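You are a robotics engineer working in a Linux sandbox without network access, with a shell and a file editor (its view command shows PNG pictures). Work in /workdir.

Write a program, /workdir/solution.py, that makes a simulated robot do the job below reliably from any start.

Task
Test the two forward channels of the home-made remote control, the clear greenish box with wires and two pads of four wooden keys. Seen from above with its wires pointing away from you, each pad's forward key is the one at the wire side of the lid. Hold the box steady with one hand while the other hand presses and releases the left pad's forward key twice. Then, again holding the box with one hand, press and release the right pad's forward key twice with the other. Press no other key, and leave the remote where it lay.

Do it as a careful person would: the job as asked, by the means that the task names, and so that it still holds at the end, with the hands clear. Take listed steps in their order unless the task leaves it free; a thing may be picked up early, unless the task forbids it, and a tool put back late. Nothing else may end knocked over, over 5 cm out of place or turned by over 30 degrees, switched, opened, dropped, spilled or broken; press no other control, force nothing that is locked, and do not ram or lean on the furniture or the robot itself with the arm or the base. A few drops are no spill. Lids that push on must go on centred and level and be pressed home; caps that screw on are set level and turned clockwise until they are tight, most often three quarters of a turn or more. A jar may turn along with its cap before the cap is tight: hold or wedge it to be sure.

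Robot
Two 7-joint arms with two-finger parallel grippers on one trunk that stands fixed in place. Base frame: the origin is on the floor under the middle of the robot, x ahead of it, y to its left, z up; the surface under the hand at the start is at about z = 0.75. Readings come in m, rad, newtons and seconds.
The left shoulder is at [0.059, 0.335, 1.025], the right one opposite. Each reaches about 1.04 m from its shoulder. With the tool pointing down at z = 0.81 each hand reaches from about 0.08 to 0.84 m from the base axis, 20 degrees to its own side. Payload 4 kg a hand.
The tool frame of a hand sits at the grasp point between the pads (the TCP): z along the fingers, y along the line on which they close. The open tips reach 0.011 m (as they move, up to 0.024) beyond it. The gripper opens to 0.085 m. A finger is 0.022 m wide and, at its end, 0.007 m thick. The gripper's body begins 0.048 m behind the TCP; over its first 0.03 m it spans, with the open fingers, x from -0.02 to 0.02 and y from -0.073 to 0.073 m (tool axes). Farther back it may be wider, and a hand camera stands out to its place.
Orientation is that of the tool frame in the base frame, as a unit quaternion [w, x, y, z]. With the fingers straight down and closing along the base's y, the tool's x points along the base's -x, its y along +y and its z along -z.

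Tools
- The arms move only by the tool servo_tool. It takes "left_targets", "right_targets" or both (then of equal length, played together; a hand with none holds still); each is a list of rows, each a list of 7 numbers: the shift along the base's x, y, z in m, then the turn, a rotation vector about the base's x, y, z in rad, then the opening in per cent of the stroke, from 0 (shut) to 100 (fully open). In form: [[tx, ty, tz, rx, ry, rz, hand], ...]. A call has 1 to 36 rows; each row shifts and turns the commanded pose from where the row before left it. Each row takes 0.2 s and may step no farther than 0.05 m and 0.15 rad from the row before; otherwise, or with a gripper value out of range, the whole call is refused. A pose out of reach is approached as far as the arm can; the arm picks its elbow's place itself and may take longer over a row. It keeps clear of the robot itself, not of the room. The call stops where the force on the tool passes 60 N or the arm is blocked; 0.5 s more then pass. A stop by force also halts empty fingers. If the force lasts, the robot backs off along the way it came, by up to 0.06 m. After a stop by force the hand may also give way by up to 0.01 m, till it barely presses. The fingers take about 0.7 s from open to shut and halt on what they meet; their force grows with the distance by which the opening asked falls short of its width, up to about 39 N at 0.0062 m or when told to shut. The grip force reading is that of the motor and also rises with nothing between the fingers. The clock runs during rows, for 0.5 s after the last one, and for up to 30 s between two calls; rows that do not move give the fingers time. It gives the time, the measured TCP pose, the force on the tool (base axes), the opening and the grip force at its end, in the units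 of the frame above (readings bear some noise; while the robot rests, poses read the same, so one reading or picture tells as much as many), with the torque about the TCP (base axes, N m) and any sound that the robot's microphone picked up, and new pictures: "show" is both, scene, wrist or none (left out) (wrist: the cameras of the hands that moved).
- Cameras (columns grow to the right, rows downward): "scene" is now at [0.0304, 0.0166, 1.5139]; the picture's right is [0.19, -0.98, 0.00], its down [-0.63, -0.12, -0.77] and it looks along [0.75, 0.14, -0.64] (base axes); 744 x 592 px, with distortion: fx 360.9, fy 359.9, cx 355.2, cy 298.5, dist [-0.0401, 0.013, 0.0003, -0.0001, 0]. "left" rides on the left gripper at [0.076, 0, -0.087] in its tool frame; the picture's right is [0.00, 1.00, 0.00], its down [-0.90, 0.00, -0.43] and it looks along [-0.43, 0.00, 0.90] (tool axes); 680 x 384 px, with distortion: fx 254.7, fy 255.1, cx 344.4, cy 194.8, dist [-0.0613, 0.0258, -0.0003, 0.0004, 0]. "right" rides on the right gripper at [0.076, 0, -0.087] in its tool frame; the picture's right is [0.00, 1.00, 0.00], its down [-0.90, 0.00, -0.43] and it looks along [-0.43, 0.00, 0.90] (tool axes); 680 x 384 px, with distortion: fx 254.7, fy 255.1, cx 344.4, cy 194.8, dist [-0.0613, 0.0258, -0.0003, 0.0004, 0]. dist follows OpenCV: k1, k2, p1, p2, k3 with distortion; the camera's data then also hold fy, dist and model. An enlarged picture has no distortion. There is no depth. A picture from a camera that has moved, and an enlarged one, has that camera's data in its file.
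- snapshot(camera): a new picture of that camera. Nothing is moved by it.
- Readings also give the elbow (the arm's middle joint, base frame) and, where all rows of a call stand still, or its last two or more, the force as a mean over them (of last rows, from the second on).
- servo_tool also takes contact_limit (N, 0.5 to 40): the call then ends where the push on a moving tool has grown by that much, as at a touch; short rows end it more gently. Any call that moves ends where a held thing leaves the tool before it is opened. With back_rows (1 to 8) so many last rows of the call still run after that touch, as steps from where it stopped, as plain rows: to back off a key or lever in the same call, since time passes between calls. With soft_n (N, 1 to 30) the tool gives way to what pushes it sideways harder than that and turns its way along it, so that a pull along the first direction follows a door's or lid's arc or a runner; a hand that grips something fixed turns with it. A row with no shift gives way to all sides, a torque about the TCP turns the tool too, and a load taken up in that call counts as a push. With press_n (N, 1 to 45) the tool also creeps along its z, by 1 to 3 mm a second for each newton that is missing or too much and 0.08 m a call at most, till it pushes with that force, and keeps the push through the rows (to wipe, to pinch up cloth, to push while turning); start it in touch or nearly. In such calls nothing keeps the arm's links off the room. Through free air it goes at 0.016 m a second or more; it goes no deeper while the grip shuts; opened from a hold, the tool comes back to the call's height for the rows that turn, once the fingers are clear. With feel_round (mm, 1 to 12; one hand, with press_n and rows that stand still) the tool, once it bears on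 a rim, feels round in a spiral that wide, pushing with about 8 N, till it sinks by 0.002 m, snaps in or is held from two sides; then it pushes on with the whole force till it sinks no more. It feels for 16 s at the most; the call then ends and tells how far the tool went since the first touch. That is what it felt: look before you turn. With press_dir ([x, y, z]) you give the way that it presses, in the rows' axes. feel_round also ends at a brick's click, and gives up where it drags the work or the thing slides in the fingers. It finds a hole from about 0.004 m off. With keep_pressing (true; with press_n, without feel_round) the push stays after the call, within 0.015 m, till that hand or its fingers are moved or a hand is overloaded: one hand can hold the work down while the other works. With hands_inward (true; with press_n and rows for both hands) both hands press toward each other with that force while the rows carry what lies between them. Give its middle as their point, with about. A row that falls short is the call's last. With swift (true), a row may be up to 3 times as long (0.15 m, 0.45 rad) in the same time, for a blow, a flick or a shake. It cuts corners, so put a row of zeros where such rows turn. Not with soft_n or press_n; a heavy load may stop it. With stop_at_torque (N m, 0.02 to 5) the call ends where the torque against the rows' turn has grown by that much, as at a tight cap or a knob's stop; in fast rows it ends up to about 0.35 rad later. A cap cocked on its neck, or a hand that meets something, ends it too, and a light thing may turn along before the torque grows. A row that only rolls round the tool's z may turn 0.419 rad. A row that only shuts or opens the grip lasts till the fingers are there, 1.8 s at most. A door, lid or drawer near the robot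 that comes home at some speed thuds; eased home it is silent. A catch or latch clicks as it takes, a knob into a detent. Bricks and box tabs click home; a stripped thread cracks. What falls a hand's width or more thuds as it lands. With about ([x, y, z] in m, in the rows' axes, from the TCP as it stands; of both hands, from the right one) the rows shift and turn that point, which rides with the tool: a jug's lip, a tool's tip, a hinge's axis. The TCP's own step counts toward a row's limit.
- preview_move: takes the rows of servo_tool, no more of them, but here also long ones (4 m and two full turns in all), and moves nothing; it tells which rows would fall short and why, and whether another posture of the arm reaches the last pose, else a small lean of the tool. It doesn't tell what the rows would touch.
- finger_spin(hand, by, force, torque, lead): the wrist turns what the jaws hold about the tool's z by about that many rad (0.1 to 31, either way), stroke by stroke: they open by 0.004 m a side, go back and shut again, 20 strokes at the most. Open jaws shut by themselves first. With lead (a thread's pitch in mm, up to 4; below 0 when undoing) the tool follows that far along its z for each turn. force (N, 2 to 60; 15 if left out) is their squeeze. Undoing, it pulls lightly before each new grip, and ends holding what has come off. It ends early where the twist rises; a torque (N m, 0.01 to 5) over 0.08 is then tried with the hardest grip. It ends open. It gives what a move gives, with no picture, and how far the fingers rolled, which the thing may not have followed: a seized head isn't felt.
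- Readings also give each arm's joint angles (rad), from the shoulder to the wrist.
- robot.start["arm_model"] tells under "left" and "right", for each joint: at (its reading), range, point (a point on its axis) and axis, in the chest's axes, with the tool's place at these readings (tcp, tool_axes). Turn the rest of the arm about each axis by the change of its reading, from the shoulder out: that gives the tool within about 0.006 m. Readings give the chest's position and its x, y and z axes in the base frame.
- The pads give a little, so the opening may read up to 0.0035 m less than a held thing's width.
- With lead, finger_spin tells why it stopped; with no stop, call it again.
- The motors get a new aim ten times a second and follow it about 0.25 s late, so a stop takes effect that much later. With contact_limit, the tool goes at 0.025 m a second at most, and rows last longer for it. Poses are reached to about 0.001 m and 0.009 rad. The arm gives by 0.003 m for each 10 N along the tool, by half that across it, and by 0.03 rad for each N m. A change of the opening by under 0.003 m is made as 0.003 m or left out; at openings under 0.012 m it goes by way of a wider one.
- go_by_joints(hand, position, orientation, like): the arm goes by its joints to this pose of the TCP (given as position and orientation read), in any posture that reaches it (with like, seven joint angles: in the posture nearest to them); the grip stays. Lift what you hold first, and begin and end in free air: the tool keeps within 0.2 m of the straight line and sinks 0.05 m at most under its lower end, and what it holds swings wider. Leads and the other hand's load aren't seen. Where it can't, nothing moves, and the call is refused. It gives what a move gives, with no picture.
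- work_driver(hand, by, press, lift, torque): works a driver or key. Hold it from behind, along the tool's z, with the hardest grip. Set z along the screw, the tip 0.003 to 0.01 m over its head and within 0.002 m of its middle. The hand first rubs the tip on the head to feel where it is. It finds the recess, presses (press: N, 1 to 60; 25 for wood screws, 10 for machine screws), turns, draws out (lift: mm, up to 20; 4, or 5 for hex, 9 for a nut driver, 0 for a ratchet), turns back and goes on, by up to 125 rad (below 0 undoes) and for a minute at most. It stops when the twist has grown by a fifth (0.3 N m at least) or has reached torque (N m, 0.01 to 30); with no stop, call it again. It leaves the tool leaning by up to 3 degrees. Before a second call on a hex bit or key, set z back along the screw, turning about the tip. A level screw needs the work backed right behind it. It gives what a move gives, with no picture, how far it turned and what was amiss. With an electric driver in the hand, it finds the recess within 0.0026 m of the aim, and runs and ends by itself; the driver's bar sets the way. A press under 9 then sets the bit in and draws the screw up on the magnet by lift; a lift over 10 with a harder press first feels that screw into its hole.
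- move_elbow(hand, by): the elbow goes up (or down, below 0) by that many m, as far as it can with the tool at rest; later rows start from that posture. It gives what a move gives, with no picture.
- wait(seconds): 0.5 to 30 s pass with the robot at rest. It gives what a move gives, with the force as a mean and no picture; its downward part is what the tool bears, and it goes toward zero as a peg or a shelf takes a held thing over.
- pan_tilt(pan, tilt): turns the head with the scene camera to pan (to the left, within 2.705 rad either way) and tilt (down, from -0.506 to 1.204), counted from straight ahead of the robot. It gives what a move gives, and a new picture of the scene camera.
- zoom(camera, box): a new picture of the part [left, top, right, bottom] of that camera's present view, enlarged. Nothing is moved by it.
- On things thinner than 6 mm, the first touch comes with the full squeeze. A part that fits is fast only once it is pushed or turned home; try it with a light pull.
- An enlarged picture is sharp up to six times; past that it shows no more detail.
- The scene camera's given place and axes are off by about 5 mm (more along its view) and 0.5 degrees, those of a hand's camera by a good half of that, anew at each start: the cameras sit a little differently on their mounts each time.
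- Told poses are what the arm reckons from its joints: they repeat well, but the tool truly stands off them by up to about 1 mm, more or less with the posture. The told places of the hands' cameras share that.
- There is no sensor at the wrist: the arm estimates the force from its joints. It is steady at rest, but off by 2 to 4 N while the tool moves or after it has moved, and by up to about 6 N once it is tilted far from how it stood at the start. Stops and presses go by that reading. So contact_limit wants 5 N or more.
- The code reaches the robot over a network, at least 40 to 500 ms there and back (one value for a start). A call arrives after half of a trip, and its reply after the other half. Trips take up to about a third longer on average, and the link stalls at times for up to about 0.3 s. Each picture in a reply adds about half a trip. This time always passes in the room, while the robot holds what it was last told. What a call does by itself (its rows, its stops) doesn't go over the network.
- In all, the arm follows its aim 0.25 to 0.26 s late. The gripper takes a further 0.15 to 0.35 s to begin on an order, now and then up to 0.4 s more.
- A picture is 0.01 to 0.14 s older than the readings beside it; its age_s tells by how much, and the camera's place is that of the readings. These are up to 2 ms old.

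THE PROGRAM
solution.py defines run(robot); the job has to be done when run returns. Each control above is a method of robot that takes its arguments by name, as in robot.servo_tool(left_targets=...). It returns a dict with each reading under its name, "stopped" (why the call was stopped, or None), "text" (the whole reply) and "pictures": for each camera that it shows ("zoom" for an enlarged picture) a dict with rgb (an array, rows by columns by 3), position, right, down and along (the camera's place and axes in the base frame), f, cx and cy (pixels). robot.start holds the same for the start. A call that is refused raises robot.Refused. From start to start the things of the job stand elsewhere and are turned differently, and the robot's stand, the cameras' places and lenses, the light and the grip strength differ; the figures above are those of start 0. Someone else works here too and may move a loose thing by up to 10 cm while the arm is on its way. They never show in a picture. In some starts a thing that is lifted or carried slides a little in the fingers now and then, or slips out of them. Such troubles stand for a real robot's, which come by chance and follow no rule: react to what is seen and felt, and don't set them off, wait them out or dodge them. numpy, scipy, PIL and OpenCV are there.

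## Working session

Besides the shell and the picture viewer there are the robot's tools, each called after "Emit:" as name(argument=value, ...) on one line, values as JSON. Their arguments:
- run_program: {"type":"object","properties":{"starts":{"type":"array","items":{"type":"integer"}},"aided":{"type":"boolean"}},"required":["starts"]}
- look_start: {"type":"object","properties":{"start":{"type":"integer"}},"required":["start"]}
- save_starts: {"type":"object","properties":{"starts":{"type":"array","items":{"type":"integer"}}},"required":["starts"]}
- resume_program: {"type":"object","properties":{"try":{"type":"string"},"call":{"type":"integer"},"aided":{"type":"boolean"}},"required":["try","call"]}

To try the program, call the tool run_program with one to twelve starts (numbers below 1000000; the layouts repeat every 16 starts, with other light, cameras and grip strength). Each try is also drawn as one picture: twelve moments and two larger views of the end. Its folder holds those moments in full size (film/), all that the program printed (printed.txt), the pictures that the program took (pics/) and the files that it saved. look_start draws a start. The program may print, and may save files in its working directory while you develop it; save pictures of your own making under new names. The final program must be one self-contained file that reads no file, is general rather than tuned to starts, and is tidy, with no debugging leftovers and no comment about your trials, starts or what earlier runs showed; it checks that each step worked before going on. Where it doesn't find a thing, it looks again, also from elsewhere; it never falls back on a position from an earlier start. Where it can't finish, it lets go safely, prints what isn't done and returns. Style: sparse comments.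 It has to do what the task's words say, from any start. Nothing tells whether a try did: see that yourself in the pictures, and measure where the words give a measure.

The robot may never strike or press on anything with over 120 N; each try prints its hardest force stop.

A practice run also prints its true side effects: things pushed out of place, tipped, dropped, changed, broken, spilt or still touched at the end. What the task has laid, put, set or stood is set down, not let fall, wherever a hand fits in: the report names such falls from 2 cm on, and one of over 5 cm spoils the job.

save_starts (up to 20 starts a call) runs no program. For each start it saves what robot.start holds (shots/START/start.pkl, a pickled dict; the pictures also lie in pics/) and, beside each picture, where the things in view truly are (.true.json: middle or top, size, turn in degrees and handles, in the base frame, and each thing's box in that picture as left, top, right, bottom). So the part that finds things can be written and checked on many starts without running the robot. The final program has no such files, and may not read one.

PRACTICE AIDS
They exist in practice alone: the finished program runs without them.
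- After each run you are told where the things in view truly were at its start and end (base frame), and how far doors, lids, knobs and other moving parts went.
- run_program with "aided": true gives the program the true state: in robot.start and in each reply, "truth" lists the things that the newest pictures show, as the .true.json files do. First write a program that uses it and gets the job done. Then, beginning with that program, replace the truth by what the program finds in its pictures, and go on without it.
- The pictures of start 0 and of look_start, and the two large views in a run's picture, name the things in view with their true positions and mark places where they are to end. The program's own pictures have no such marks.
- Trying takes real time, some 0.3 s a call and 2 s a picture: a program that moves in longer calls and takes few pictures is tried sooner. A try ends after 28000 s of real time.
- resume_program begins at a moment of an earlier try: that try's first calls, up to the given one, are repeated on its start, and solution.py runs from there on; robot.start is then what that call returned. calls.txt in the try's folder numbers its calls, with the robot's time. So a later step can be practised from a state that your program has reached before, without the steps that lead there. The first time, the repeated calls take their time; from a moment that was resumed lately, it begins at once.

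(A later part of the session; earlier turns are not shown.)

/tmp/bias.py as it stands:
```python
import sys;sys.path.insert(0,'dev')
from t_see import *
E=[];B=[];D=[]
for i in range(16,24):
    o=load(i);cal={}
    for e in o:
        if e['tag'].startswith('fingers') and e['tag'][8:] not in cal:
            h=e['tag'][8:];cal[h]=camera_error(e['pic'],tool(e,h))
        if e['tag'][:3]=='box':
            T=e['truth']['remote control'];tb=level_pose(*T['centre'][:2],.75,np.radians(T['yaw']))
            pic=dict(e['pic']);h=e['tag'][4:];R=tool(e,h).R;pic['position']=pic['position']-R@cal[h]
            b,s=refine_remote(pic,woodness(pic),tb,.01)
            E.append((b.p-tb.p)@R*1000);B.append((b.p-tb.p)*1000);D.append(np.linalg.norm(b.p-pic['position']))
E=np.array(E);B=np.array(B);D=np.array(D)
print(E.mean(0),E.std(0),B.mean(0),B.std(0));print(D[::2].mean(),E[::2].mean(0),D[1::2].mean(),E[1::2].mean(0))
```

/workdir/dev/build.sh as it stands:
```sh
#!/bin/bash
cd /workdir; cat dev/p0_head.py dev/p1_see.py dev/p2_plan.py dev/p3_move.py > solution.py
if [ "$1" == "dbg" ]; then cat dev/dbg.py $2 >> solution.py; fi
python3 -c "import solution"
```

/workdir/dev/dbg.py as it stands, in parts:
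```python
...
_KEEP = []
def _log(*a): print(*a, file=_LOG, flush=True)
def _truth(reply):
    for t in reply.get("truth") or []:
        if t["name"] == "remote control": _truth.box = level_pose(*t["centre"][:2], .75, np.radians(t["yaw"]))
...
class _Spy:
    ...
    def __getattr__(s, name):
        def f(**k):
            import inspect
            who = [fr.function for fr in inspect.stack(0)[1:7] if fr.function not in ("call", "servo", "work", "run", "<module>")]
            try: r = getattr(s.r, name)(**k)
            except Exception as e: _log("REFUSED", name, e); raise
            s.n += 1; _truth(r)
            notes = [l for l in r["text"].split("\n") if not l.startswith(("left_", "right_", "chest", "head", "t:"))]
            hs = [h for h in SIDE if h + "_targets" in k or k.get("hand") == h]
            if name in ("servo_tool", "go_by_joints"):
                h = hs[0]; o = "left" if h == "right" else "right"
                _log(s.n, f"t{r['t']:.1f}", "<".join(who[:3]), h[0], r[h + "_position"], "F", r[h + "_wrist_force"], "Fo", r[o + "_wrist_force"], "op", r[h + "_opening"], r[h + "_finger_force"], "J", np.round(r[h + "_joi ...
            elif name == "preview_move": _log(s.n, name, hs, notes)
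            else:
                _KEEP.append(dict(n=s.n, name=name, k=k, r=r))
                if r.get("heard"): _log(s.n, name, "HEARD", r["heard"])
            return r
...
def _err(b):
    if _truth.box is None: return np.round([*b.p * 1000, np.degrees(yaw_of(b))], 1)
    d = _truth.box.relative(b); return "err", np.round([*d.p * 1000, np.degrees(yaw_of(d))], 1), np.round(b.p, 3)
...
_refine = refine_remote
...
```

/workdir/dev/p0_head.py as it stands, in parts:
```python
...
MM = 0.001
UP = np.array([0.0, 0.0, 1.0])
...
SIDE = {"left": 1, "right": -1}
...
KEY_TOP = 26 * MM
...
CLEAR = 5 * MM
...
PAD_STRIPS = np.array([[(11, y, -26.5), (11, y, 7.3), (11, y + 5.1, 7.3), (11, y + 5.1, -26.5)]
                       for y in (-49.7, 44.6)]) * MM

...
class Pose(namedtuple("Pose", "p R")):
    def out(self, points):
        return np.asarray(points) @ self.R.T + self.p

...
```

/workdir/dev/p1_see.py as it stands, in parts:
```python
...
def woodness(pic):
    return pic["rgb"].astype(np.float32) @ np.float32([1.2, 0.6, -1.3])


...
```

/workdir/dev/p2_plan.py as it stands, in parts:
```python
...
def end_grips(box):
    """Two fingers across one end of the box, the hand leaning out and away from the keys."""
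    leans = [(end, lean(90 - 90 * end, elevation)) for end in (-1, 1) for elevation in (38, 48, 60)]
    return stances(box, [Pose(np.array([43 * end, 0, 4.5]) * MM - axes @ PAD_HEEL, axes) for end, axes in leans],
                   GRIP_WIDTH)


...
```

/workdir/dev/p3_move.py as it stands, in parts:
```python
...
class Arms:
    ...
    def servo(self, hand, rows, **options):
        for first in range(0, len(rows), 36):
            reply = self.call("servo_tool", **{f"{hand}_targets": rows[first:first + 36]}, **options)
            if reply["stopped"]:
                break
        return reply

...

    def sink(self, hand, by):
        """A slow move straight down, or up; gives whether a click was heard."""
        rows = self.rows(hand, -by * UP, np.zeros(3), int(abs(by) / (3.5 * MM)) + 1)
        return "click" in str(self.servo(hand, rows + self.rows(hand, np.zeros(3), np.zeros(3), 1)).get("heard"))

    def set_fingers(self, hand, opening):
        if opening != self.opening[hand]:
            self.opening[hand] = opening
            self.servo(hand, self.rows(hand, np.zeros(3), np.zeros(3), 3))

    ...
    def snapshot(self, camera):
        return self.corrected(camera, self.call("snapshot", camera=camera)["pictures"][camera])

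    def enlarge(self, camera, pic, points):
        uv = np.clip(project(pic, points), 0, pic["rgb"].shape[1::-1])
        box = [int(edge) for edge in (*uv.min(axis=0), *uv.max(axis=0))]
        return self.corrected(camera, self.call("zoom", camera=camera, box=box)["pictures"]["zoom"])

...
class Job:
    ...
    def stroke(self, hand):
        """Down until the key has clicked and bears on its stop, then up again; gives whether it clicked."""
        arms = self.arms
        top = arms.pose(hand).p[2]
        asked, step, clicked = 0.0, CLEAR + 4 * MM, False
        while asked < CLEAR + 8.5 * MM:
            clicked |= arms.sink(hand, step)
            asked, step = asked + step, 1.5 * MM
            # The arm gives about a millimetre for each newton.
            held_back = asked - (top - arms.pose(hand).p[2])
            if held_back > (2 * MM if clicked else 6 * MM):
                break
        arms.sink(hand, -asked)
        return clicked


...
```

```bash
cd /workdir; sed -i 's/for y in (-49.7, 44.6)\]) \* MM/for y in (-48.3, 43.2)]) * MM/' dev/p0_head.py; python3 /tmp/bias.py; python3 - <<'E'
s=open('/workdir/dev/p3_move.py').read()
a=s.index('    def sink(self');b=s.index('    def set_fingers')
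s=s[:a]+'''    def sink(self, hand, by):
        """A short move straight down, or up; gives whether a click was heard."""
        rows = self.rows(hand, -by * UP, np.zeros(3), int(abs(by) / (6 * MM)) + 1)
        return "click" in str(self.servo(hand, rows).get("heard"))

'''+s[b:]
s=s.replace('''        asked, step, clicked = 0.0, CLEAR + 4 * MM, False
        while asked < CLEAR + 8.5 * MM:
            clicked |= arms.sink(hand, step)
            asked, step = asked + step, 1.5 * MM
''','''        asked, step, clicked = 0.0, CLEAR + 5.5 * MM, False
        while asked < CLEAR + 9 * MM:
            clicked |= arms.sink(hand, step)
            asked, step = asked + step, 2 * MM
''')
s=s.replace("if held_back > (2 * MM if clicked else 6 * MM):","if held_back > (1 * MM if clicked else 6 * MM):")
open('/workdir/dev/p3_move.py','w').write(s)
s=open('/workdir/dev/p2_plan.py').read()
s=s.replace("np.array([43 * end, 0, 4.5])","np.array([43 * end, 0, 5.5])")
open('/workdir/dev/p2_plan.py','w').write(s)
s=open('/workdir/dev/dbg.py').read()
s=s.replace('''"head", "t:"))]''','''"head", "t:")) and "joints allow" not in l]''')
s=s.replace('''r[h + "_opening"], r[h + "_finger_force"], "J"''','''r[h + "_opening"], r[h + "_finger_force"], r[o + "_finger_force"], "J"''')
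s+='''
_stroke = Job.stroke
def _stroke2(self, hand):
    if _truth.box is not None and len(self.to_press) % 2 == 0:
        for h in SIDE:
            pic = self.arms.snapshot(h)
            pic = self.arms.enlarge(h, pic, _truth.box.out([[x, y, KEY_TOP] for x in (-0.06, 0.06) for y in (-0.04, 0.04)]))
            b, s = _refine(pic, woodness(pic), _truth.box, 0.01)
            _KEEP[-1]["hover"] = (h, hand, pic)
            _log("## hover view", h, _err(b), round(s, 2))
    return _stroke(self, hand)
Job.stroke = _stroke2
'''
open('/workdir/dev/dbg.py','w').write(s)
E
dev/build.sh dbg
```

```text
[-0.1  -0.1  -0.01] [0.71 0.69 0.48] [0.07 0.25 0.08] [0.73 0.57 0.55]
0.24152167193689525 [ 0.   -0.21 -0.  ] 0.20284561298237286 [-0.2   0.01 -0.03]
```

Emit:
run_program(starts=[2,9,7,5], aided=true)

```text
start 2: the program ran to its end; ended at 144 s after 91 calls; force stops 0; side effects: none; picture: runs/012_start2/film.png
truly, at the start (base frame, m): remote control middle [0.805, -0.005, 0.76], turned 3.0 degrees; left pad forward key middle [0.772, 0.012, 0.775], slid to -0.0 (shut 0.0, open 0.002); right pad forward key middle [0.838, 0.017, 0.775], slid to -0.0 (shut 0.0, open 0.002); far small motor middle [0.811, 0.088, 0.758], turned -178.0 degrees; blue and red wire middle [0.832, 0.108, 0.753]; green and black wire middle [0.832, 0.106, 0.754]; far gear motor middle [0.83, 0.098, 0.755], turned 174.0 degrees; remote control lid middle [0.804, -0.007, 0.77], turned to -0.0 degrees (shut 0.0, open 125.0); green and black wire middle [0.846, 0.142, 0.753]; blue and red wire middle [0.848, 0.141, 0.753]; right pad inner key middle [0.826, 0.003, 0.775], slid to -0.0 (shut 0.0, open 0.002); lithium cell middle [0.806, -0.027, 0.759], turned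 3.0 degrees; right pad reverse key middle [0.839, -0.01, 0.775], slid to -0.0 (shut 0.0, open 0.002); right pad outer key middle [0.851, 0.004, 0.775], slid to -0.0 (shut 0.0, open 0.002); near small motor middle [0.872, 0.041, 0.758], turned -174.0 degrees; spare motor middle [0.835, -0.311, 0.758], turned -30.0 degrees
truly, at the end (base frame, m): remote control middle [0.807, -0.002, 0.76], turned 2.0 degrees; left pad forward key middle [0.774, 0.017, 0.775], slid to -0.0 (shut 0.0, open 0.002); right pad forward key middle [0.841, 0.02, 0.775], slid to -0.0 (shut 0.0, open 0.002); wire snippet middle [0.815, -0.369, 0.751], turned -20.0 degrees; craft stick offcut middle [0.825, 0.402, 0.751], turned 10.0 degrees; spare motor middle [0.835, -0.311, 0.758], turned -30.0 degrees; spare motor middle [0.84, -0.41, 0.758], turned -110.0 degrees; wire snippet middle [0.826, -0.475, 0.751], turned -120.0 degrees; wire snippet middle [0.86, -0.28, 0.751], turned -70.0 degrees; solder coil middle [0.89, -0.34, 0.754], turned -90.0 degrees; craft stick middle [0.89, 0.366, 0.751], turned -82.0 degrees; craft stick middle [0.89, 0.285, 0.751], turned -87.0 degrees; craft stick middle [0.897, 0.312, 0.751], turned -80.0 degrees; lithium cell middle [0.876, -0.215, 0.761], turned -89.0 degrees; craft stick middle [0.904, 0.339, 0.751], turned -87.0 degrees; pliers middle [0.854, -0.582, 0.756], turned -78.0 degrees
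truly, parts that move: left pad forward key slides from 0 (shut) to 2 (open) mm: -0 at the start, -0 to 1.5 on the way, -0 at the end; right pad forward key slides from 0 (shut) to 2 (open) mm: -0 at the start, -0 to 1.5 on the way, -0 at the end; remote control lid turns from 0 (shut) to 125 (open) degrees: -0 at the start, -0 to -0 on the way, -0 at the end; right pad inner key slides from 0 (shut) to 2 (open) mm: -0 at the start, -0 to -0 on the way, -0 at the end; right pad reverse key slides from 0 (shut) to 2 (open) mm: -0 at the start, -0 to -0 on the way, -0 at the end; right pad outer key slides from 0 (shut) to 2 (open) mm: -0 at the start, -0 to -0 on the way, -0 at the end; spare motor shaft turns from 0 (shut) to 360 (open) degrees: -0 at the start, -0 to -0 on the way, -0 at the end; left pad outer key slides from 0 (shut) to 2 (open) mm: -0 at the start, -0 to -0 on the way, -0 at the end
Setback: the right hand has no firm hold of the remote
Both forward keys clicked twice; the remote lies within 3 mm of where it was.

start 9: the program ran to its end; ended at 95 s after 67 calls; force stops 0; side effects: none; picture: runs/012_start9/film.png
truly, at the start (base frame, m): remote control middle [0.817, 0.026, 0.76], turned 174.0 degrees; right pad forward key middle [0.78, 0.009, 0.775], slid to -0.0 (shut 0.0, open 0.002); craft stick offcut middle [0.775, 0.302, 0.751], turned 10.0 degrees; craft stick middle [0.84, 0.266, 0.751], turned -82.0 degrees; green and black wire middle [0.752, -0.112, 0.753]; blue and red wire middle [0.751, -0.111, 0.753]; spare motor middle [0.785, -0.41, 0.758], turned -30.0 degrees; cardboard plate middle [0.85, 0.39, 0.751], turned -86.0 degrees; lithium cell middle [0.826, -0.315, 0.761], turned -89.0 degrees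; craft stick middle [0.854, 0.239, 0.751], turned -87.0 degrees; craft stick middle [0.847, 0.212, 0.751], turned -80.0 degrees; craft stick middle [0.84, 0.185, 0.751], turned -87.0 degrees; blue and red wire middle [0.772, -0.082, 0.753]; cell tray middle [0.85, -0.315, 0.757], turned -90.0 degrees; green and black wire middle [0.772, -0.079, 0.754]; far gear motor middle [0.775, -0.071, 0.755], turned -15.0 degrees
truly, at the end (base frame, m): remote control middle [0.817, 0.026, 0.76], turned 174.0 degrees; left pad forward key middle [0.847, 0.003, 0.775], slid to -0.0 (shut 0.0, open 0.002); right pad forward key middle [0.781, 0.008, 0.775], slid to -0.0 (shut 0.0, open 0.002); spare motor middle [0.785, -0.41, 0.758], turned -30.0 degrees; craft stick offcut middle [0.775, 0.302, 0.751], turned 10.0 degrees; lithium cell middle [0.826, -0.315, 0.761], turned -89.0 degrees; craft stick offcut middle [0.775, 0.5, 0.751], turned -18.0 degrees; spare motor middle [0.79, -0.51, 0.758], turned -110.0 degrees; solder coil middle [0.84, -0.44, 0.754], turned -90.0 degrees; cell tray middle [0.85, -0.315, 0.757], turned -90.0 degrees; cardboard plate middle [0.85, 0.39, 0.751], turned -86.0 degrees; craft stick middle [0.84, 0.266, 0.751], turned -82.0 degrees; lithium cell middle [0.874, -0.315, 0.761], turned -89.0 degrees; green and black wire middle [0.752, -0.112, 0.753]; blue and red wire middle [0.751, -0.111, 0.753]; craft stick middle [0.854, 0.239, 0.751], turned -87.0 degrees
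truly, parts that move: right pad forward key slides from 0 (shut) to 2 (open) mm: -0 at the start, -0 to 1.5 on the way, -0 at the end; left pad forward key slides from 0 (shut) to 2 (open) mm: -0 at the start, -0 to 1.5 on the way, -0 at the end; right pad outer key slides from 0 (shut) to 2 (open) mm: -0 at the start, -0 to -0 on the way, -0 at the end; right pad reverse key slides from 0 (shut) to 2 (open) mm: -0 at the start, -0 to -0 on the way, -0 at the end; right pad inner key slides from 0 (shut) to 2 (open) mm: -0 at the start, -0 to -0 on the way, -0 at the end; remote control lid turns from 0 (shut) to 125 (open) degrees: -0 at the start, -0 to -0 on the way, -0 at the end; near small motor flag turns from 0 (shut) to 360 (open) degrees: -0 at the start, -0 to -0 on the way, -0 at the end; left pad inner key slides from 0 (shut) to 2 (open) mm: -0 at the start, -0 to -0 on the way, -0 at the end
Both forward keys clicked twice; the remote lies within 1 mm of where it was.

start 7: the program ran to its end; ended at 118 s after 67 calls; force stops 0; side effects: none; picture: runs/012_start7/film.png
truly, at the start (base frame, m): remote control middle [0.835, 0.096, 0.76], turned -110.0 degrees; left pad forward key middle [0.864, 0.119, 0.775], slid to -0.0 (shut 0.0, open 0.002); right pad forward key middle [0.842, 0.057, 0.775], slid to -0.0 (shut 0.0, open 0.002); right pad outer key middle [0.824, 0.05, 0.775], slid to -0.0 (shut 0.0, open 0.002); right pad reverse key middle [0.816, 0.067, 0.775], slid to -0.0 (shut 0.0, open 0.002); near gear motor middle [0.847, -0.005, 0.755], turned 90.0 degrees; lithium cell middle [0.826, -0.265, 0.761], turned -89.0 degrees; near small motor middle [0.85, 0.016, 0.758], turned 72.0 degrees; right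 pad inner key middle [0.833, 0.073, 0.775], slid to -0.0 (shut 0.0, open 0.002); lithium cell middle [0.814, 0.104, 0.759], turned -110.0 degrees; remote control lid middle [0.833, 0.098, 0.77], turned to -0.0 degrees (shut 0.0, open 125.0); cell tray middle [0.85, -0.265, 0.757], turned -90.0 degrees; spare motor middle [0.785, -0.361, 0.758], turned -30.0 degrees; left pad inner key middle [0.846, 0.112, 0.775], slid to -0.0 (shut 0.0, open 0.002); lithium cell middle [0.874, -0.265, 0.761], turned -89.0 degrees; left pad reverse key middle [0.839, 0.129, 0.775], slid to -0.0 (shut 0.0, open 0.002)
truly, at the end (base frame, m): remote control middle [0.836, 0.097, 0.76], turned -110.0 degrees; left pad forward key middle [0.865, 0.12, 0.775], slid to -0.0 (shut 0.0, open 0.002); right pad forward key middle [0.844, 0.057, 0.775], slid to -0.0 (shut 0.0, open 0.002); craft stick offcut middle [0.775, 0.352, 0.751], turned 10.0 degrees; spare motor middle [0.785, -0.361, 0.758], turned -30.0 degrees; spare motor middle [0.79, -0.46, 0.758], turned -110.0 degrees; lithium cell middle [0.826, -0.265, 0.761], turned -89.0 degrees; solder coil middle [0.84, -0.39, 0.754], turned -90.0 degrees; craft stick middle [0.84, 0.316, 0.751], turned -82.0 degrees; craft stick offcut middle [0.775, 0.55, 0.751], turned -18.0 degrees; cardboard plate middle [0.85, 0.44, 0.751], turned -86.0 degrees; craft stick middle [0.854, 0.289, 0.751], turned -87.0 degrees; craft stick middle [0.847, 0.262, 0.751], turned -80.0 degrees; cell tray middle [0.85, -0.265, 0.757], turned -90.0 degrees; craft stick middle [0.84, 0.235, 0.751], turned -87.0 degrees; wire snippet middle [0.829, -0.505, 0.751], turned 35.0 degrees
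truly, parts that move: left pad forward key slides from 0 (shut) to 2 (open) mm: -0 at the start, -0 to 1.5 on the way, -0 at the end; right pad forward key slides from 0 (shut) to 2 (open) mm: -0 at the start, -0 to 1.5 on the way, -0 at the end; right pad outer key slides from 0 (shut) to 2 (open) mm: -0 at the start, -0 to -0 on the way, -0 at the end; right pad reverse key slides from 0 (shut) to 2 (open) mm: -0 at the start, -0 to -0 on the way, -0 at the end; right pad inner key slides from 0 (shut) to 2 (open) mm: -0 at the start, -0 to -0 on the way, -0 at the end; remote control lid turns from 0 (shut) to 125 (open) degrees: -0 at the start, -0 to -0 on the way, -0 at the end; left pad inner key slides from 0 (shut) to 2 (open) mm: -0 at the start, -0 to -0 on the way, -0 at the end; left pad reverse key slides from 0 (shut) to 2 (open) mm: -0 at the start, -0 to -0 on the way, -0 at the end
Both forward keys clicked twice; the remote lies within 3 mm of where it was.

start 5: the program ran to its end; ended at 123 s after 62 calls; force stops 0; side effects: none; picture: runs/012_start5/film.png
truly, at the start (base frame, m): remote control middle [0.789, 0.164, 0.76], turned 136.0 degrees; left pad forward key middle [0.799, 0.128, 0.775], slid to -0.0 (shut 0.0, open 0.002); right pad forward key middle [0.75, 0.173, 0.775], slid to -0.0 (shut 0.0, open 0.002); near gear motor flag middle [0.7, 0.213, 0.755], turned to 0.0 degrees (shut 0.0, open 360.0); near gear motor middle [0.691, 0.193, 0.755], turned -23.0 degrees; near small motor middle [0.709, 0.182, 0.758], turned -41.0 degrees; near small motor flag middle [0.712, 0.186, 0.758], turned to -0.0 degrees (shut 0.0, open 360.0); right pad outer key middle [0.751, 0.192, 0.775], slid to -0.0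 (shut 0.0, open 0.002); green and black wire middle [0.653, 0.095, 0.753]; blue and red wire middle [0.653, 0.096, 0.753]; right pad reverse key middle [0.769, 0.193, 0.775], slid to -0.0 (shut 0.0, open 0.002); right pad inner key middle [0.768, 0.175, 0.775], slid to -0.0 (shut 0.0, open 0.002); craft stick offcut middle [0.775, 0.402, 0.751], turned 10.0 degrees; far gear motor middle [0.696, 0.113, 0.755], turned -53.0 degrees; green and black wire middle [0.689, 0.108, 0.754]; blue and red wire middle [0.687, 0.107, 0.753]
truly, at the end (base frame, m): remote control middle [0.789, 0.162, 0.76], turned 137.0 degrees; left pad forward key middle [0.799, 0.127, 0.775], slid to -0.0 (shut 0.0, open 0.002); right pad forward key middle [0.75, 0.171, 0.775], slid to -0.0 (shut 0.0, open 0.002); near gear motor middle [0.691, 0.193, 0.755], turned -23.0 degrees; craft stick offcut middle [0.775, 0.402, 0.751], turned 10.0 degrees; spare motor middle [0.785, -0.31, 0.758], turned -30.0 degrees; spare motor middle [0.79, -0.41, 0.758], turned -110.0 degrees; near small motor flag middle [0.712, 0.186, 0.758], turned to -0.0 degrees (shut 0.0, open 360.0); near small motor middle [0.709, 0.182, 0.758], turned -41.0 degrees; right pad outer key middle [0.75, 0.19, 0.775], slid to -0.0 (shut 0.0, open 0.002); right pad reverse key middle [0.769, 0.191, 0.775], slid to -0.0 (shut 0.0, open 0.002); right pad inner key middle [0.768, 0.173, 0.775], slid to -0.0 (shut 0.0, open 0.002); solder coil middle [0.84, -0.34, 0.754], turned -90.0 degrees; craft stick middle [0.84, 0.366, 0.751], turned -82.0 degrees; far gear motor middle [0.696, 0.113, 0.755], turned -53.0 degrees; craft stick middle [0.84, 0.285, 0.751], turned -87.0 degrees
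truly, parts that move: left pad forward key slides from 0 (shut) to 2 (open) mm: -0 at the start, -0 to 1.5 on the way, -0 at the end; right pad forward key slides from 0 (shut) to 2 (open) mm: -0 at the start, -0 to 1.5 on the way, -0 at the end; near gear motor flag turns from 0 (shut) to 360 (open) degrees: 0 at the start, 0 to 1421.5 on the way, 1421.5 at the end; near small motor flag turns from 0 (shut) to 360 (open) degrees: -0 at the start, -0 to -0 on the way, -0 at the end; right pad outer key slides from 0 (shut) to 2 (open) mm: -0 at the start, -0 to -0 on the way, -0 at the end; right pad reverse key slides from 0 (shut) to 2 (open) mm: -0 at the start, -0 to -0 on the way, -0 at the end; right pad inner key slides from 0 (shut) to 2 (open) mm: -0 at the start, -0 to -0 on the way, -0 at the end; far gear motor flag turns from 0 (shut) to 360 (open) degrees: -0 at the start, -0 to 1512.8 on the way, 1512.8 at the end
Both forward keys clicked twice; the remote lies within 3 mm of where it was.
```

```bash
cd /workdir; cat > dev/sumlog.py <<'E'
import sys,re,glob,ast
verbose='-v' in sys.argv
for d in [a for a in sys.argv[1:] if a!='-v']:
    print('==',d,open(d+'/printed.txt').read().strip().replace('\n',' | ')[:300])
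    looks=[];strokes=[];other=[]
    for l in open(d+'/log.txt'):
        l=l.strip();c=re.sub(r"np\.float64|array|'err',|[()'\[\]]","",l);c=re.sub(r',? +',' ',c).replace('0.07200000000000001','grip')
        if l.startswith('## look'): w=c.split();looks.append(w[2][0]+' '+' '.join(w[3:7])+' a'+w[-1])
        elif l.startswith('## hover'): w=c.split();other.append('hover '+w[3][0]+' '+' '.join(w[4:8])+' a'+w[-1]) if verbose else 0
        elif l.startswith('## choose'):
            if c[10:] not in other: other.append(c[10:])
        elif l.startswith('## check'): other.append('cal '+c[16:])
        elif l.startswith('## survey'): other.append('survey '+' '.join(c.split()[2:6]))
        elif 'sink<stroke' in l:
            w=c.split();strokes.append(f"{float(w[6])*1000:.1f}/{w[10]}N"+'*'*l.count('click'))
        elif 'set_fingers<settle' in l: w=c.split();other.append('GRIP '+' '.join(w[15:18])+' F '+' '.join(w[8:11]))
        elif 'preview' in l:
            if 'every row is in reach' not in l: other.append(c[:200])
        elif 'REFUSED' in l or 'HEARD' in l or not re.search(r'\]$',l) or l.count('[')>4: other.append('!! '+c[:300])
    print('  looks',' | '.join(looks));print('  strokes',' '.join(strokes));print('  ',' | '.join(other))
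E
python3 dev/sumlog.py -v runs/012_start*; grep -n -B3 -A3 'set_fingers<settle' runs/012_start2/log.txt | cut -c1-220 | head -20
```

```text
== runs/012_start2 Setback: the right hand has no firm hold of the remote | Both forward keys clicked twice; the remote lies within 3 mm of where it was.
  looks r 0.8 -0.3 -0.2 0.8 a0.94 | r 0.8 -0.3 -0.3 0.7 a0.98 | r 0.7 -0.1 -0.5 0.7 a0.94 | r -0.1 -0.3 -0.4 0. a1.0 | r 0.2 -0.3 -0.2 0. a1.0 | r 0.1 -0.2 -0.5 0.1 a0.91 | l -0.3 -0.5 1.5 -0.4 a0.98 | l 0.2 -0.7 1.2 -0.5 a1.0 | r 0.4 0.3 -0.1 0.1 a1.0
  strokes 798.4/6.0N** 805.3/1.1N 798.2/6.0N** 805.8/0.4N 799.7/4.2N** 806.5/-0.7N 799.7/3.7N** 806.1/-0.7N
   cal 1.6 0.3 0.6 | cal 3.4 0.1 -2.8 | survey -10.4 -5.4 0. -0.1 | left forward grip r183,38,0 l103,50,-50 9.6 | left forward grip r184,38,0 l104,50,-50 9.6 | GRIP op 0.07 1.7 F -1.6 1.6 1.8 | survey -10.1 -5.5 0. -0.9 | left forward grip r182,48,0 l92,50,-70 8.0 | left forward grip r183,48,0 l93,43,-70 6.4 | GRIP op 0.0703 18.6 F -2.1 3.1 1.4 | hover l -0.3 0.9 1.4 -0.4 a0.67 | hover r 0.2 0.4 -0.2 0. a0.77 | right forward grip r183,48,0 l123,50,-70 33.9 | hover l -0.4 -2.3 0.4 1. a0.31 | hover r 0.2 0.3 -0.3 0.1 a0.8
== runs/012_start5 Both forward keys clicked twice; the remote lies within 3 mm of where it was.
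  looks l -0.8 0.8 1.4 0.1 a1.0 | l -0.5 0.7 1.2 0.1 a1.0 | r -0.1 -1.3 1.4 -0.3 a1.0 | r 1.9 1.6 0.5 -0.3 a1.0 | l -0.4 0.7 1.4 -0.3 a1.0
  strokes 799.7/0.7N** 807.4/-0.5N 799.7/1.9N** 807.4/1.2N 800.4/3.1N**** 807.8/1.2N 800.4/5.1N**** 808.1/2.0N
   cal 1.7 -2.3 -1.  | cal 1.9 1. -1.2 | survey -3.5 1.4 0. -0.2 | left forward grip l136,38,0 r196,50,50 42.9 | GRIP op 0.0701 42.9 F -1.5 -0.7 -0.3 | hover l 0. 0.6 1.1 -0.4 a0.91 | hover r 0. -1.1 0.9 -0.2 a0.0 | right forward grip l136,38,0 r246,50,30 8.8 | hover l 0.1 0.7 1.3 -0.2 a0.81 | hover r 1.9 1.7 0.4 -0.3 a0.88
== runs/012_start7 Both forward keys clicked twice; the remote lies within 3 mm of where it was.
  looks r 0.9 0. -0.3 -0.4 a1.0 | r 1. -0. -0.6 -0.4 a1.0 | r 1.3 -0.2 -0.8 -0.4 a1.0 | l -1.1 0.2 -0.9 0.4 a1.0 | l 0.2 1.5 0.1 0.5 a0.98 | r 1.1 0.8 -0.5 0.2 a1.0
  strokes 801.3/5.6N** 806.3/-0.2N 801.3/5.7N** 806.8/0.0N 798.3/3.7N** 805.6/-0.5N 798.1/3.8N** 805.3/-0.6N
   cal -0.4 1.8 -1.5 | cal 1.4 -1. 4.7 | survey 5.5 -11.1 0. -0.4 | left forward grip r250,38,0 l160,57,0 42.5 | GRIP op 0.07 28.5 F 7.3 -3.4 1.5 | hover l -0.4 0.4 -0.9 0.4 a0.0 | hover r 1.6 0.7 -0.8 0.3 a0.84 | right forward grip r250,38,0 l120,35,30 8.8 | hover l 0.2 2. -0.7 0.2 a0.0 | hover r 1.7 0.9 -0.6 0.3 a0.0
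== runs/012_start9 Both forward keys clicked twice; the remote lies within 1 mm of where it was.
  looks l -0.5 0.9 -0.1 -0.1 a0.95 | l -0.8 1. -0.2 -0.1 a0.97 | l -0.6 1. -0.4 -0.1 a1.0 | r -0.8 -0.5 -1.1 0.4 a0.91 | r -0.9 -0.6 -0.9 0.5 a1.0 | l -1. 1.4 -0.1 0.2 a0.95
  strokes 799.9/3.3N** 805.3/-0.5N 799.9/2.8N** 806.4/-0.2N 799.4/4.6N** 806.2/0.5N 799.7/3.9N** 805.6/0.8N
   cal 4.7 0.6 -1.2 | cal -0.2 -3.7 4.5 | survey 7. -9.1 0. 0.3 | left forward grip l174,38,0 r224,50,50 32.4 | GRIP op 0.0718 17.3 F 1.0 -0.5 1.1 | hover l -0.7 0.5 -0.2 0.2 a0.73 | hover r -0.3 -1.2 -1.1 0.3 a0.0 | right forward grip l174,38,0 r254,50,50 7.9 | hover l -0.8 0.6 -0.2 0.3 a0.72 | hover r -0.5 -1.2 -0.8 0.5 a0.7
17-## look ('right', ('err', array([ 0.7, -0.1, -0.5,  0.7]), array([ 0.806, -0.005,  0.749])), np.float64(0.94))
18-22 t37.5 move<settle<take_hold r [0.7582, -0.0081, 0.8049] F [-2.2, 2.0, 2.6] Fo [0.5, 0.5, 0.8] op 0.0851 0.1 0.1 J [ 1.   1.1  0.7  1.5 -0.1 -0.1 -0.7]  
19-23 t39.7 move<advance<settle r [0.7571, -0.0082, 0.7724] F [-1.8, 1.8, 2.3] Fo [0.7, 0.7, 0.6] op 0.0851 0.1 0.1 J [ 0.9  1.2  0.6  1.5 -0.1 -0.1 -0.7]  
20:24 t41.6 set_fingers<settle<take_hold r [0.7572, -0.0084, 0.7726] F [-1.6, 1.6, 1.8] Fo [0.8, 0.6, 0.6] op 0.07 1.7 0.1 J [ 1.   1.2  0.7  1.5 -0.1 -0.1 -0.7]  
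21-25 t43.4 set_fingers<withdraw<let_go r [0.7569, -0.0082, 0.7722] F [-2.1, 2.5, 1.2] Fo [0.6, 0.7, 0.8] op 0.0848 0.1 0.0 J [ 1.   1.2  0.7  1.5 -0.1 -0.1 -0.7]  
22-26 t44.8 move<withdraw<let_go r [0.7587, -0.008, 0.8047] F [0.2, 3.2, 1.3] Fo [0.9, 0.5, 0.9] op 0.0848 0.1 0.0 J [ 0.9  1.1  0.7  1.5 -0.1 -0.1 -0.7]  
23-27 t46.1 move<withdraw<let_go r [0.7568, -0.0073, 0.8486] F [-1.3, 3.1, 0.9] Fo [0.8, 0.6, 0.7] op 0.0848 0.0 0.0 J [ 1.   1.   0.7  1.5 -0.1 -0.  -0.6]  
--
39-## look ('right', ('err', array([ 0.1, -0.2, -0.5,  0.1]), array([ 0.806, -0.003,  0.75 ])), np.float64(0.91))
40-46 t71.8 move<settle<take_hold r [0.7611, -0.0057, 0.8049] F [-2.0, 1.9, 2.1] Fo [-0.5, 0.5, 0.6] op 0.0848 0.0 0.0 J [ 0.8  1.   0.4  1.3  0.1  0.2 -0.7]  
41-47 t74.0 move<advance<settle r [0.7616, -0.0052, 0.7733] F [-2.1, 2.8, 0.8] Fo [-0.3, 0.4, 0.5] op 0.0848 0.0 0.1 J [ 0.8  1.1  0.5  1.3  0.   0.2 -0.7]  
42:48 t75.9 set_fingers<settle<take_hold r [0.7616, -0.0053, 0.7733] F [-2.1, 3.1, 1.4] Fo [-0.4, 0.6, 0.2] op 0.0703 18.6 0.0 J [ 0.8  1.1  0.5  1.3  0.   0.2 -0.7]  
43-49 t78.9 move<advance<test_key l [0.7782, 0.0921, 0.8853] F [0.3, 1.2, 0.1] Fo [-2.5, 3.3, 0.8] op 0.0851 0.1 18.7 J [-0.1  1.3 -0.4  0.5 -0.4  1.3  0.4]  
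44-## look ('left', ('err', array([-0.3, -0.5,  1.5, -0.4]), array([ 0.807, -0.002,  0.752])), np.float64(0.98))
45-52 t82.9 set_fingers<test_key l [0.7781, 0.0924, 0.8854] F [-0.1, 1.2, 0.6] Fo [-2.7, 3.3, 0.8] op 0.0 17.8 18.7 J [-0.1  1.3 -0.4  0.5 -0.4  1.3  0.4]  
```

```bash
cd /workdir; grep -A12 "choose ('right" runs/012_start5/log.txt | cut -c1-230; cat > /tmp/exp1.py <<'E'


def run(robot):
    def go(rows):
        r = robot.servo_tool(right_targets=[[0, 0, -d * MM, 0, 0, 0, 0] for d in rows])
        return f"{np.round(np.array(r['right_position'])*1000,1)} {r['right_wrist_force']} L{r['left_wrist_force']} c{str(r.get('heard')).count('click')}"
    for n in (2, 2, 1, 3, 4, 6, 10):
        print(n, go([10.5 / n] * n), "|", go([-5.25] * 2)[-2:])
    print(go([3.5]))
    for i in range(14): print(go([0.5]))
    print(go([-5.25] * 2))
E
cat dev/p0_head.py /tmp/exp1.py > solution.py
```

```text
## choose ('right forward', 0.07200000000000001, 'l(136,38,0)', 'r(246,50,30)', 8.8)
39 t80.2 move<advance<test_key r [0.7237, 0.1145, 0.8977] F [-0.6, 0.9, 0.6] Fo [-0.4, -0.6, -0.4] op 0.0851 0.0 42.6 J [ 0.3  1.  -0.4  1.  -0.2  0.7  0.3]  
## look ('right', ('err', array([ 1.9,  1.6,  0.5, -0.3]), array([0.787, 0.162, 0.751])), np.float64(1.0))
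42 t84.9 set_fingers<test_key r [0.7236, 0.1136, 0.898] F [0.6, 1.0, 0.8] Fo [-0.5, -0.8, 0.0] op 0.0 35.8 42.7 J [ 0.3  1.  -0.4  1.  -0.2  0.7  0.3]  
43 t90.0 move<advance<test_key r [0.7454, 0.1657, 0.8134] F [-0.4, 1.3, 1.8] Fo [-0.7, -0.4, 0.0] op 0.0 35.8 42.8 J [ 0.4  1.2 -0.4  0.8 -0.1  0.6  0.3]  
44 t91.6 move<advance<test_key r [0.7445, 0.1648, 0.808] F [1.4, 0.9, 2.5] Fo [-0.7, -0.5, 0.1] op 0.0 36.3 42.8 J [ 0.3  1.2 -0.4  0.8 -0.1  0.6  0.4]  
## hover view left ('err', array([ 0.1,  0.7,  1.3, -0.2]), array([0.788, 0.162, 0.751])) 0.81
## hover view right ('err', array([ 1.9,  1.7,  0.4, -0.3]), array([0.786, 0.162, 0.75 ])) 0.88
49 t96.0 sink<stroke<_stroke2 r [0.7453, 0.1654, 0.8004] F [0.9, -0.2, 3.1] Fo [-0.5, -0.4, -0.2] op 0.0 36.1 42.9 J [ 0.3  1.3 -0.4  0.8 -0.1  0.6  0.4]  ['heard: click, click, click, click']
50 t97.4 sink<stroke<_stroke2 r [0.7447, 0.1649, 0.8078] F [0.0, -0.1, 1.2] Fo [-0.5, -0.5, -0.3] op 0.0 36.3 42.7 J [ 0.3  1.3 -0.4  0.8 -0.1  0.6  0.4]  
51 t98.8 sink<stroke<_stroke2 r [0.7457, 0.1653, 0.8004] F [-0.3, 1.3, 5.1] Fo [-0.4, -0.5, 0.1] op 0.0 36.0 42.9 J [ 0.3  1.3 -0.4  0.8 -0.1  0.6  0.4]  ['heard: click, click, click, click']
52 t100.2 sink<stroke<_stroke2 r [0.7446, 0.1647, 0.8081] F [0.0, 2.6, 2.0] Fo [-0.3, -0.7, -0.2] op 0.0 36.2 43.1 J [ 0.3  1.2 -0.4  0.8 -0.1  0.6  0.4]  
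53 t101.4 move<withdraw<test_key r [0.7456, 0.1662, 0.8141] F [-0.5, 1.8, 2.0] Fo [-0.3, -0.5, -0.1] op 0.0 36.2 42.7 J [ 0.4  1.2 -0.4  0.8 -0.1  0.6  0.3]  
```

Emit:
resume_program(try="012_start5", call=48, aided=true)

```text
start 5: the program ran to its end; ended at 137 s after 30 calls; force stops 0; side effects: remote is still touched; remote lid is still touched; picture: runs/013_start5/film.png
truly, at the start (base frame, m): remote control middle [0.789, 0.164, 0.76], turned 136.0 degrees; left pad forward key middle [0.799, 0.128, 0.775], slid to -0.0 (shut 0.0, open 0.002); right pad forward key middle [0.75, 0.173, 0.775], slid to -0.0 (shut 0.0, open 0.002); near gear motor flag middle [0.7, 0.213, 0.755], turned to 0.0 degrees (shut 0.0, open 360.0); near gear motor middle [0.691, 0.193, 0.755], turned -23.0 degrees; near small motor middle [0.709, 0.182, 0.758], turned -41.0 degrees; near small motor flag middle [0.712, 0.186, 0.758], turned to -0.0 degrees (shut 0.0, open 360.0); right pad outer key middle [0.751, 0.192, 0.775], slid to -0.0 (shut 0.0, open 0.002); green and black wire middle [0.653, 0.095, 0.753]; blue and red wire middle [0.653, 0.096, 0.753]; right pad reverse key middle [0.769, 0.193, 0.775], slid to -0.0 (shut 0.0, open 0.002); right pad inner key middle [0.768, 0.175, 0.775], slid to -0.0 (shut 0.0, open 0.002); craft stick offcut middle [0.775, 0.402, 0.751], turned 10.0 degrees; far gear motor middle [0.696, 0.113, 0.755], turned -53.0 degrees; green and black wire middle [0.689, 0.108, 0.754]; blue and red wire middle [0.687, 0.107, 0.753]
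truly, at the end (base frame, m): remote control middle [0.789, 0.162, 0.76], turned 137.0 degrees; left pad forward key middle [0.799, 0.126, 0.775], slid to -0.0 (shut 0.0, open 0.002); right pad forward key middle [0.749, 0.171, 0.775], slid to -0.0 (shut 0.0, open 0.002); right pad outer key middle [0.75, 0.19, 0.775], slid to -0.0 (shut 0.0, open 0.002); right pad reverse key middle [0.769, 0.191, 0.775], slid to -0.0 (shut 0.0, open 0.002); right pad inner key middle [0.768, 0.172, 0.775], slid to -0.0 (shut 0.0, open 0.002); near small motor flag middle [0.712, 0.186, 0.758], turned to -0.0 degrees (shut 0.0, open 360.0); near small motor middle [0.709, 0.182, 0.758], turned -41.0 degrees; remote control lid middle [0.79, 0.163, 0.77], turned to -0.0 degrees (shut 0.0, open 125.0); lithium cell middle [0.804, 0.178, 0.759], turned 137.0 degrees; near gear motor flag middle [0.7, 0.213, 0.755], turned to 1421.5 degrees (shut 0.0, open 360.0); near gear motor middle [0.691, 0.193, 0.755], turned -23.0 degrees; left pad inner key middle [0.799, 0.146, 0.775], slid to -0.0 (shut 0.0, open 0.002); far small motor middle [0.717, 0.106, 0.758], turned -45.0 degrees; left pad reverse key middle [0.818, 0.146, 0.775], slid to -0.0 (shut 0.0, open 0.002); far gear motor middle [0.696, 0.113, 0.755], turned -53.0 degrees
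truly, parts that move: left pad forward key slides from 0 (shut) to 2 (open) mm: -0 at the start, -0 to 1.5 on the way, -0 at the end; right pad forward key slides from 0 (shut) to 2 (open) mm: -0 at the start, -0 to 1.5 on the way, -0 at the end; near gear motor flag turns from 0 (shut) to 360 (open) degrees: 0 at the start, 0 to 1421.5 on the way, 1421.5 at the end; near small motor flag turns from 0 (shut) to 360 (open) degrees: -0 at the start, -0 to -0 on the way, -0 at the end; right pad outer key slides from 0 (shut) to 2 (open) mm: -0 at the start, -0 to -0 on the way, -0 at the end; right pad reverse key slides from 0 (shut) to 2 (open) mm: -0 at the start, -0 to -0 on the way, -0 at the end; right pad inner key slides from 0 (shut) to 2 (open) mm: -0 at the start, -0 to -0 on the way, -0 at the end; remote control lid turns from 0 (shut) to 125 (open) degrees: -0 at the start, -0 to -0 on the way, -0 at the end
2 [745.2 165.4 800.3] [0.9, -0.2, 3.1] L[-0.5, -0.4, -0.2] c4 | c0
2 [745.6 165.5 800.3] [-0.3, 1.3, 5.1] L[-0.4, -0.5, 0.1] c4 | c0
1 [745.5 165.1 800.5] [-0.4, 1.9, 5.3] L[0.3, -0.2, 0.1] c2 | c0
3 [745.6 165.8 800.2] [-0.8, 0.4, 4.9] L[0.0, -0.7, -0.4] c2 | c0
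4 [745.4 165.2 800.3] [-1.5, 0.7, 4.1] L[-0.2, -0.3, -0.5] c2 | c0
6 [745.4 165.4 800.2] [-2.2, 0.3, 5.4] L[0.5, -0.1, -0.6] c2 | c0
10 [745.4 165.4 800. ] [-2.3, -0.1, 6.6] L[0.6, 0.1, -0.5] c2 | c0
[745.1 164.9 803.8] [0.1, 0.6, 0.5] L[-0.4, 0.0, 0.2] c0
[745.1 164.9 803.1] [-0.8, 0.9, 0.5] L[-0.4, 0.2, 0.1] c0
[745.1 164.9 803.1] [-0.9, 0.9, 0.4] L[-0.4, 0.3, 0.2] c0
[745.3 165.  802.3] [-0.6, 0.6, 1.1] L[-0.4, 0.4, -0.1] c0
[745.3 165.  802.2] [-0.5, 0.6, 1.2] L[-0.5, 0.4, -0.1] c0
[745.3 164.9 801.7] [-0.5, 0.8, 1.8] L[-0.5, 0.3, -0.4] c0
[745.3 164.9 801.2] [-0.6, 0.8, 2.3] L[-0.4, 0.2, -0.4] c2
[745.2 164.8 800.9] [-0.5, 0.9, 2.4] L[-0.5, 0.4, -0.3] c0
[745.2 164.8 800.6] [-0.8, 0.7, 2.6] L[-0.3, 0.3, -0.5] c0
[745.2 164.8 800.4] [-0.9, 1.0, 3.2] L[-0.4, 0.4, -0.3] c0
[745.3 164.8 800. ] [-1.1, 0.8, 4.2] L[-0.1, 0.3, -0.4] c0
[745.4 164.8 800. ] [-1.2, 0.7, 4.4] L[-0.1, 0.3, -0.5] c0
[745.4 164.8 799.9] [-1.9, 0.2, 5.4] L[0.2, 0.3, -0.5] c0
[745.4 164.8 799.9] [-1.6, 0.4, 5.2] L[0.3, 0.4, -0.5] c0
[745.5 164.8 799.9] [-1.7, 0.6, 5.2] L[0.4, 0.4, -0.5] c0
[744.4 165.1 807. ] [-0.5, 0.8, 0.3] L[-0.2, 0.3, -0.1] c0
```

```bash
cd /workdir; for s in 2 7 9; do grep -n 'sink<stroke' runs/012_start$s/log.txt | awk '{print $1,$4}' | tr '\n' ' '; echo; done; cat > /tmp/exp1.py <<'E'


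def run(robot):
    hand = min(SIDE, key=lambda h: robot.wait(seconds=0.5)[h + "_opening"])
    rng = np.random.default_rng(1)
    def go(total, n):
        r = robot.servo_tool(**{hand + "_targets": [[0, 0, -total / n * MM, 0, 0, 0, 0]] * n})
        return str(r.get('heard')).count('click')
    at = 5.0
    for step in (0.6, 1, 1.5, 2.2, 3.3, 5, 10):
        out = []
        for i in range(10):
            depth = rng.uniform(4.5, 6.5); top = rng.uniform(3, 6.5)
            a = go(at + depth, max(1, round((at + depth) / step))); b = go(-(top + depth), max(1, round((top + depth) / step))); at = top
            out.append(f"{a}{b}")
        print(step, *out)
E
cat dev/p0_head.py /tmp/exp1.py > solution.py
```

```text
50:59 l 51:60 l 52:61 l 53:62 l 67:78 l 68:79 l 69:80 l 70:81 l 
28:35 l 29:36 l 30:37 l 31:38 l 45:54 l 46:55 l 47:56 l 48:57 l 
28:35 r 29:36 r 30:37 r 31:38 r 45:54 r 46:55 r 47:56 r 48:57 r 
```

Emit:
resume_program(try="012_start5", call=48, aided=true)

```text
start 5: the program ran to its end; ended at 420 s after 142 calls; force stops 0; side effects: remote is still touched; remote lid is still touched; picture: runs/014_start5/film.png
truly, at the start (base frame, m): remote control middle [0.789, 0.164, 0.76], turned 136.0 degrees; left pad forward key middle [0.799, 0.128, 0.775], slid to -0.0 (shut 0.0, open 0.002); right pad forward key middle [0.75, 0.173, 0.775], slid to -0.0 (shut 0.0, open 0.002); near gear motor flag middle [0.7, 0.213, 0.755], turned to 0.0 degrees (shut 0.0, open 360.0); near gear motor middle [0.691, 0.193, 0.755], turned -23.0 degrees; near small motor middle [0.709, 0.182, 0.758], turned -41.0 degrees; near small motor flag middle [0.712, 0.186, 0.758], turned to -0.0 degrees (shut 0.0, open 360.0); right pad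 outer key middle [0.751, 0.192, 0.775], slid to -0.0 (shut 0.0, open 0.002); green and black wire middle [0.653, 0.095, 0.753]; blue and red wire middle [0.653, 0.096, 0.753]; right pad reverse key middle [0.769, 0.193, 0.775], slid to -0.0 (shut 0.0, open 0.002); right pad inner key middle [0.768, 0.175, 0.775], slid to -0.0 (shut 0.0, open 0.002); craft stick offcut middle [0.775, 0.402, 0.751], turned 10.0 degrees; far gear motor middle [0.696, 0.113, 0.755], turned -53.0 degrees; green and black wire middle [0.689, 0.108, 0.754]; blue and red wire middle [0.687, 0.107, 0.753]
truly, at the end (base frame, m): remote control middle [0.789, 0.162, 0.76], turned 137.0 degrees; left pad forward key middle [0.799, 0.126, 0.775], slid to -0.0 (shut 0.0, open 0.002); right pad forward key middle [0.749, 0.171, 0.775], slid to -0.0 (shut 0.0, open 0.002); right pad outer key middle [0.75, 0.189, 0.775], slid to -0.0 (shut 0.0, open 0.002); right pad reverse key middle [0.769, 0.19, 0.775], slid to -0.0 (shut 0.0, open 0.002); right pad inner key middle [0.768, 0.172, 0.775], slid to -0.0 (shut 0.0, open 0.002); near small motor flag middle [0.712, 0.186, 0.758], turned to -0.0 degrees (shut 0.0, open 360.0); near small motor middle [0.709, 0.182, 0.758], turned -41.0 degrees; remote control lid middle [0.79, 0.162, 0.77], turned to -0.0 degrees (shut 0.0, open 125.0); lithium cell middle [0.804, 0.178, 0.759], turned 137.0 degrees; near gear motor flag middle [0.7, 0.213, 0.755], turned to 1421.5 degrees (shut 0.0, open 360.0); near gear motor middle [0.691, 0.193, 0.755], turned -23.0 degrees; left pad inner key middle [0.799, 0.145, 0.775], slid to -0.0 (shut 0.0, open 0.002); far gear motor flag middle [0.715, 0.126, 0.755], turned to 85154.5 degrees (shut 0.0, open 360.0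); far small motor middle [0.717, 0.106, 0.758], turned -45.0 degrees; left pad reverse key middle [0.817, 0.145, 0.775], slid to -0.0 (shut 0.0, open 0.002)
truly, parts that move: left pad forward key slides from 0 (shut) to 2 (open) mm: -0 at the start, -0 to -0 on the way, -0 at the end; right pad forward key slides from 0 (shut) to 2 (open) mm: -0 at the start, -0 to 1.5 on the way, -0 at the end; near gear motor flag turns from 0 (shut) to 360 (open) degrees: 0 at the start, 0 to 1421.5 on the way, 1421.5 at the end; near small motor flag turns from 0 (shut) to 360 (open) degrees: -0 at the start, -0 to -0 on the way, -0 at the end; right pad outer key slides from 0 (shut) to 2 (open) mm: -0 at the start, -0 to -0 on the way, -0 at the end; right pad reverse key slides from 0 (shut) to 2 (open) mm: -0 at the start, -0 to -0 on the way, -0 at the end; right pad inner key slides from 0 (shut) to 2 (open) mm: -0 at the start, -0 to -0 on the way, -0 at the end; remote control lid turns from 0 (shut) to 125 (open) degrees: -0 at the start, -0 to -0 on the way, -0 at the end
0.6 20 20 20 20 20 20 20 20 20 20
1 20 20 20 20 20 20 20 20 20 20
1.5 20 20 20 20 20 20 20 20 20 20
2.2 20 20 20 20 20 20 20 20 20 20
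3.3 20 40 20 20 20 20 20 20 20 20
5 20 20 20 20 20 20 40 20 20 20
10 20 20 20 20 20 20 20 20 20 20
```

```bash
cd /workdir; sed -i 's/for step in (0.6, 1, 1.5, 2.2, 3.3, 5, 10):/for step in (0.7, 1.2, 2, 3, 4.5):/; s/for i in range(10):/for i in range(20):/' /tmp/exp1.py; cat dev/p0_head.py /tmp/exp1.py > solution.py
```

```text
(no output)
```

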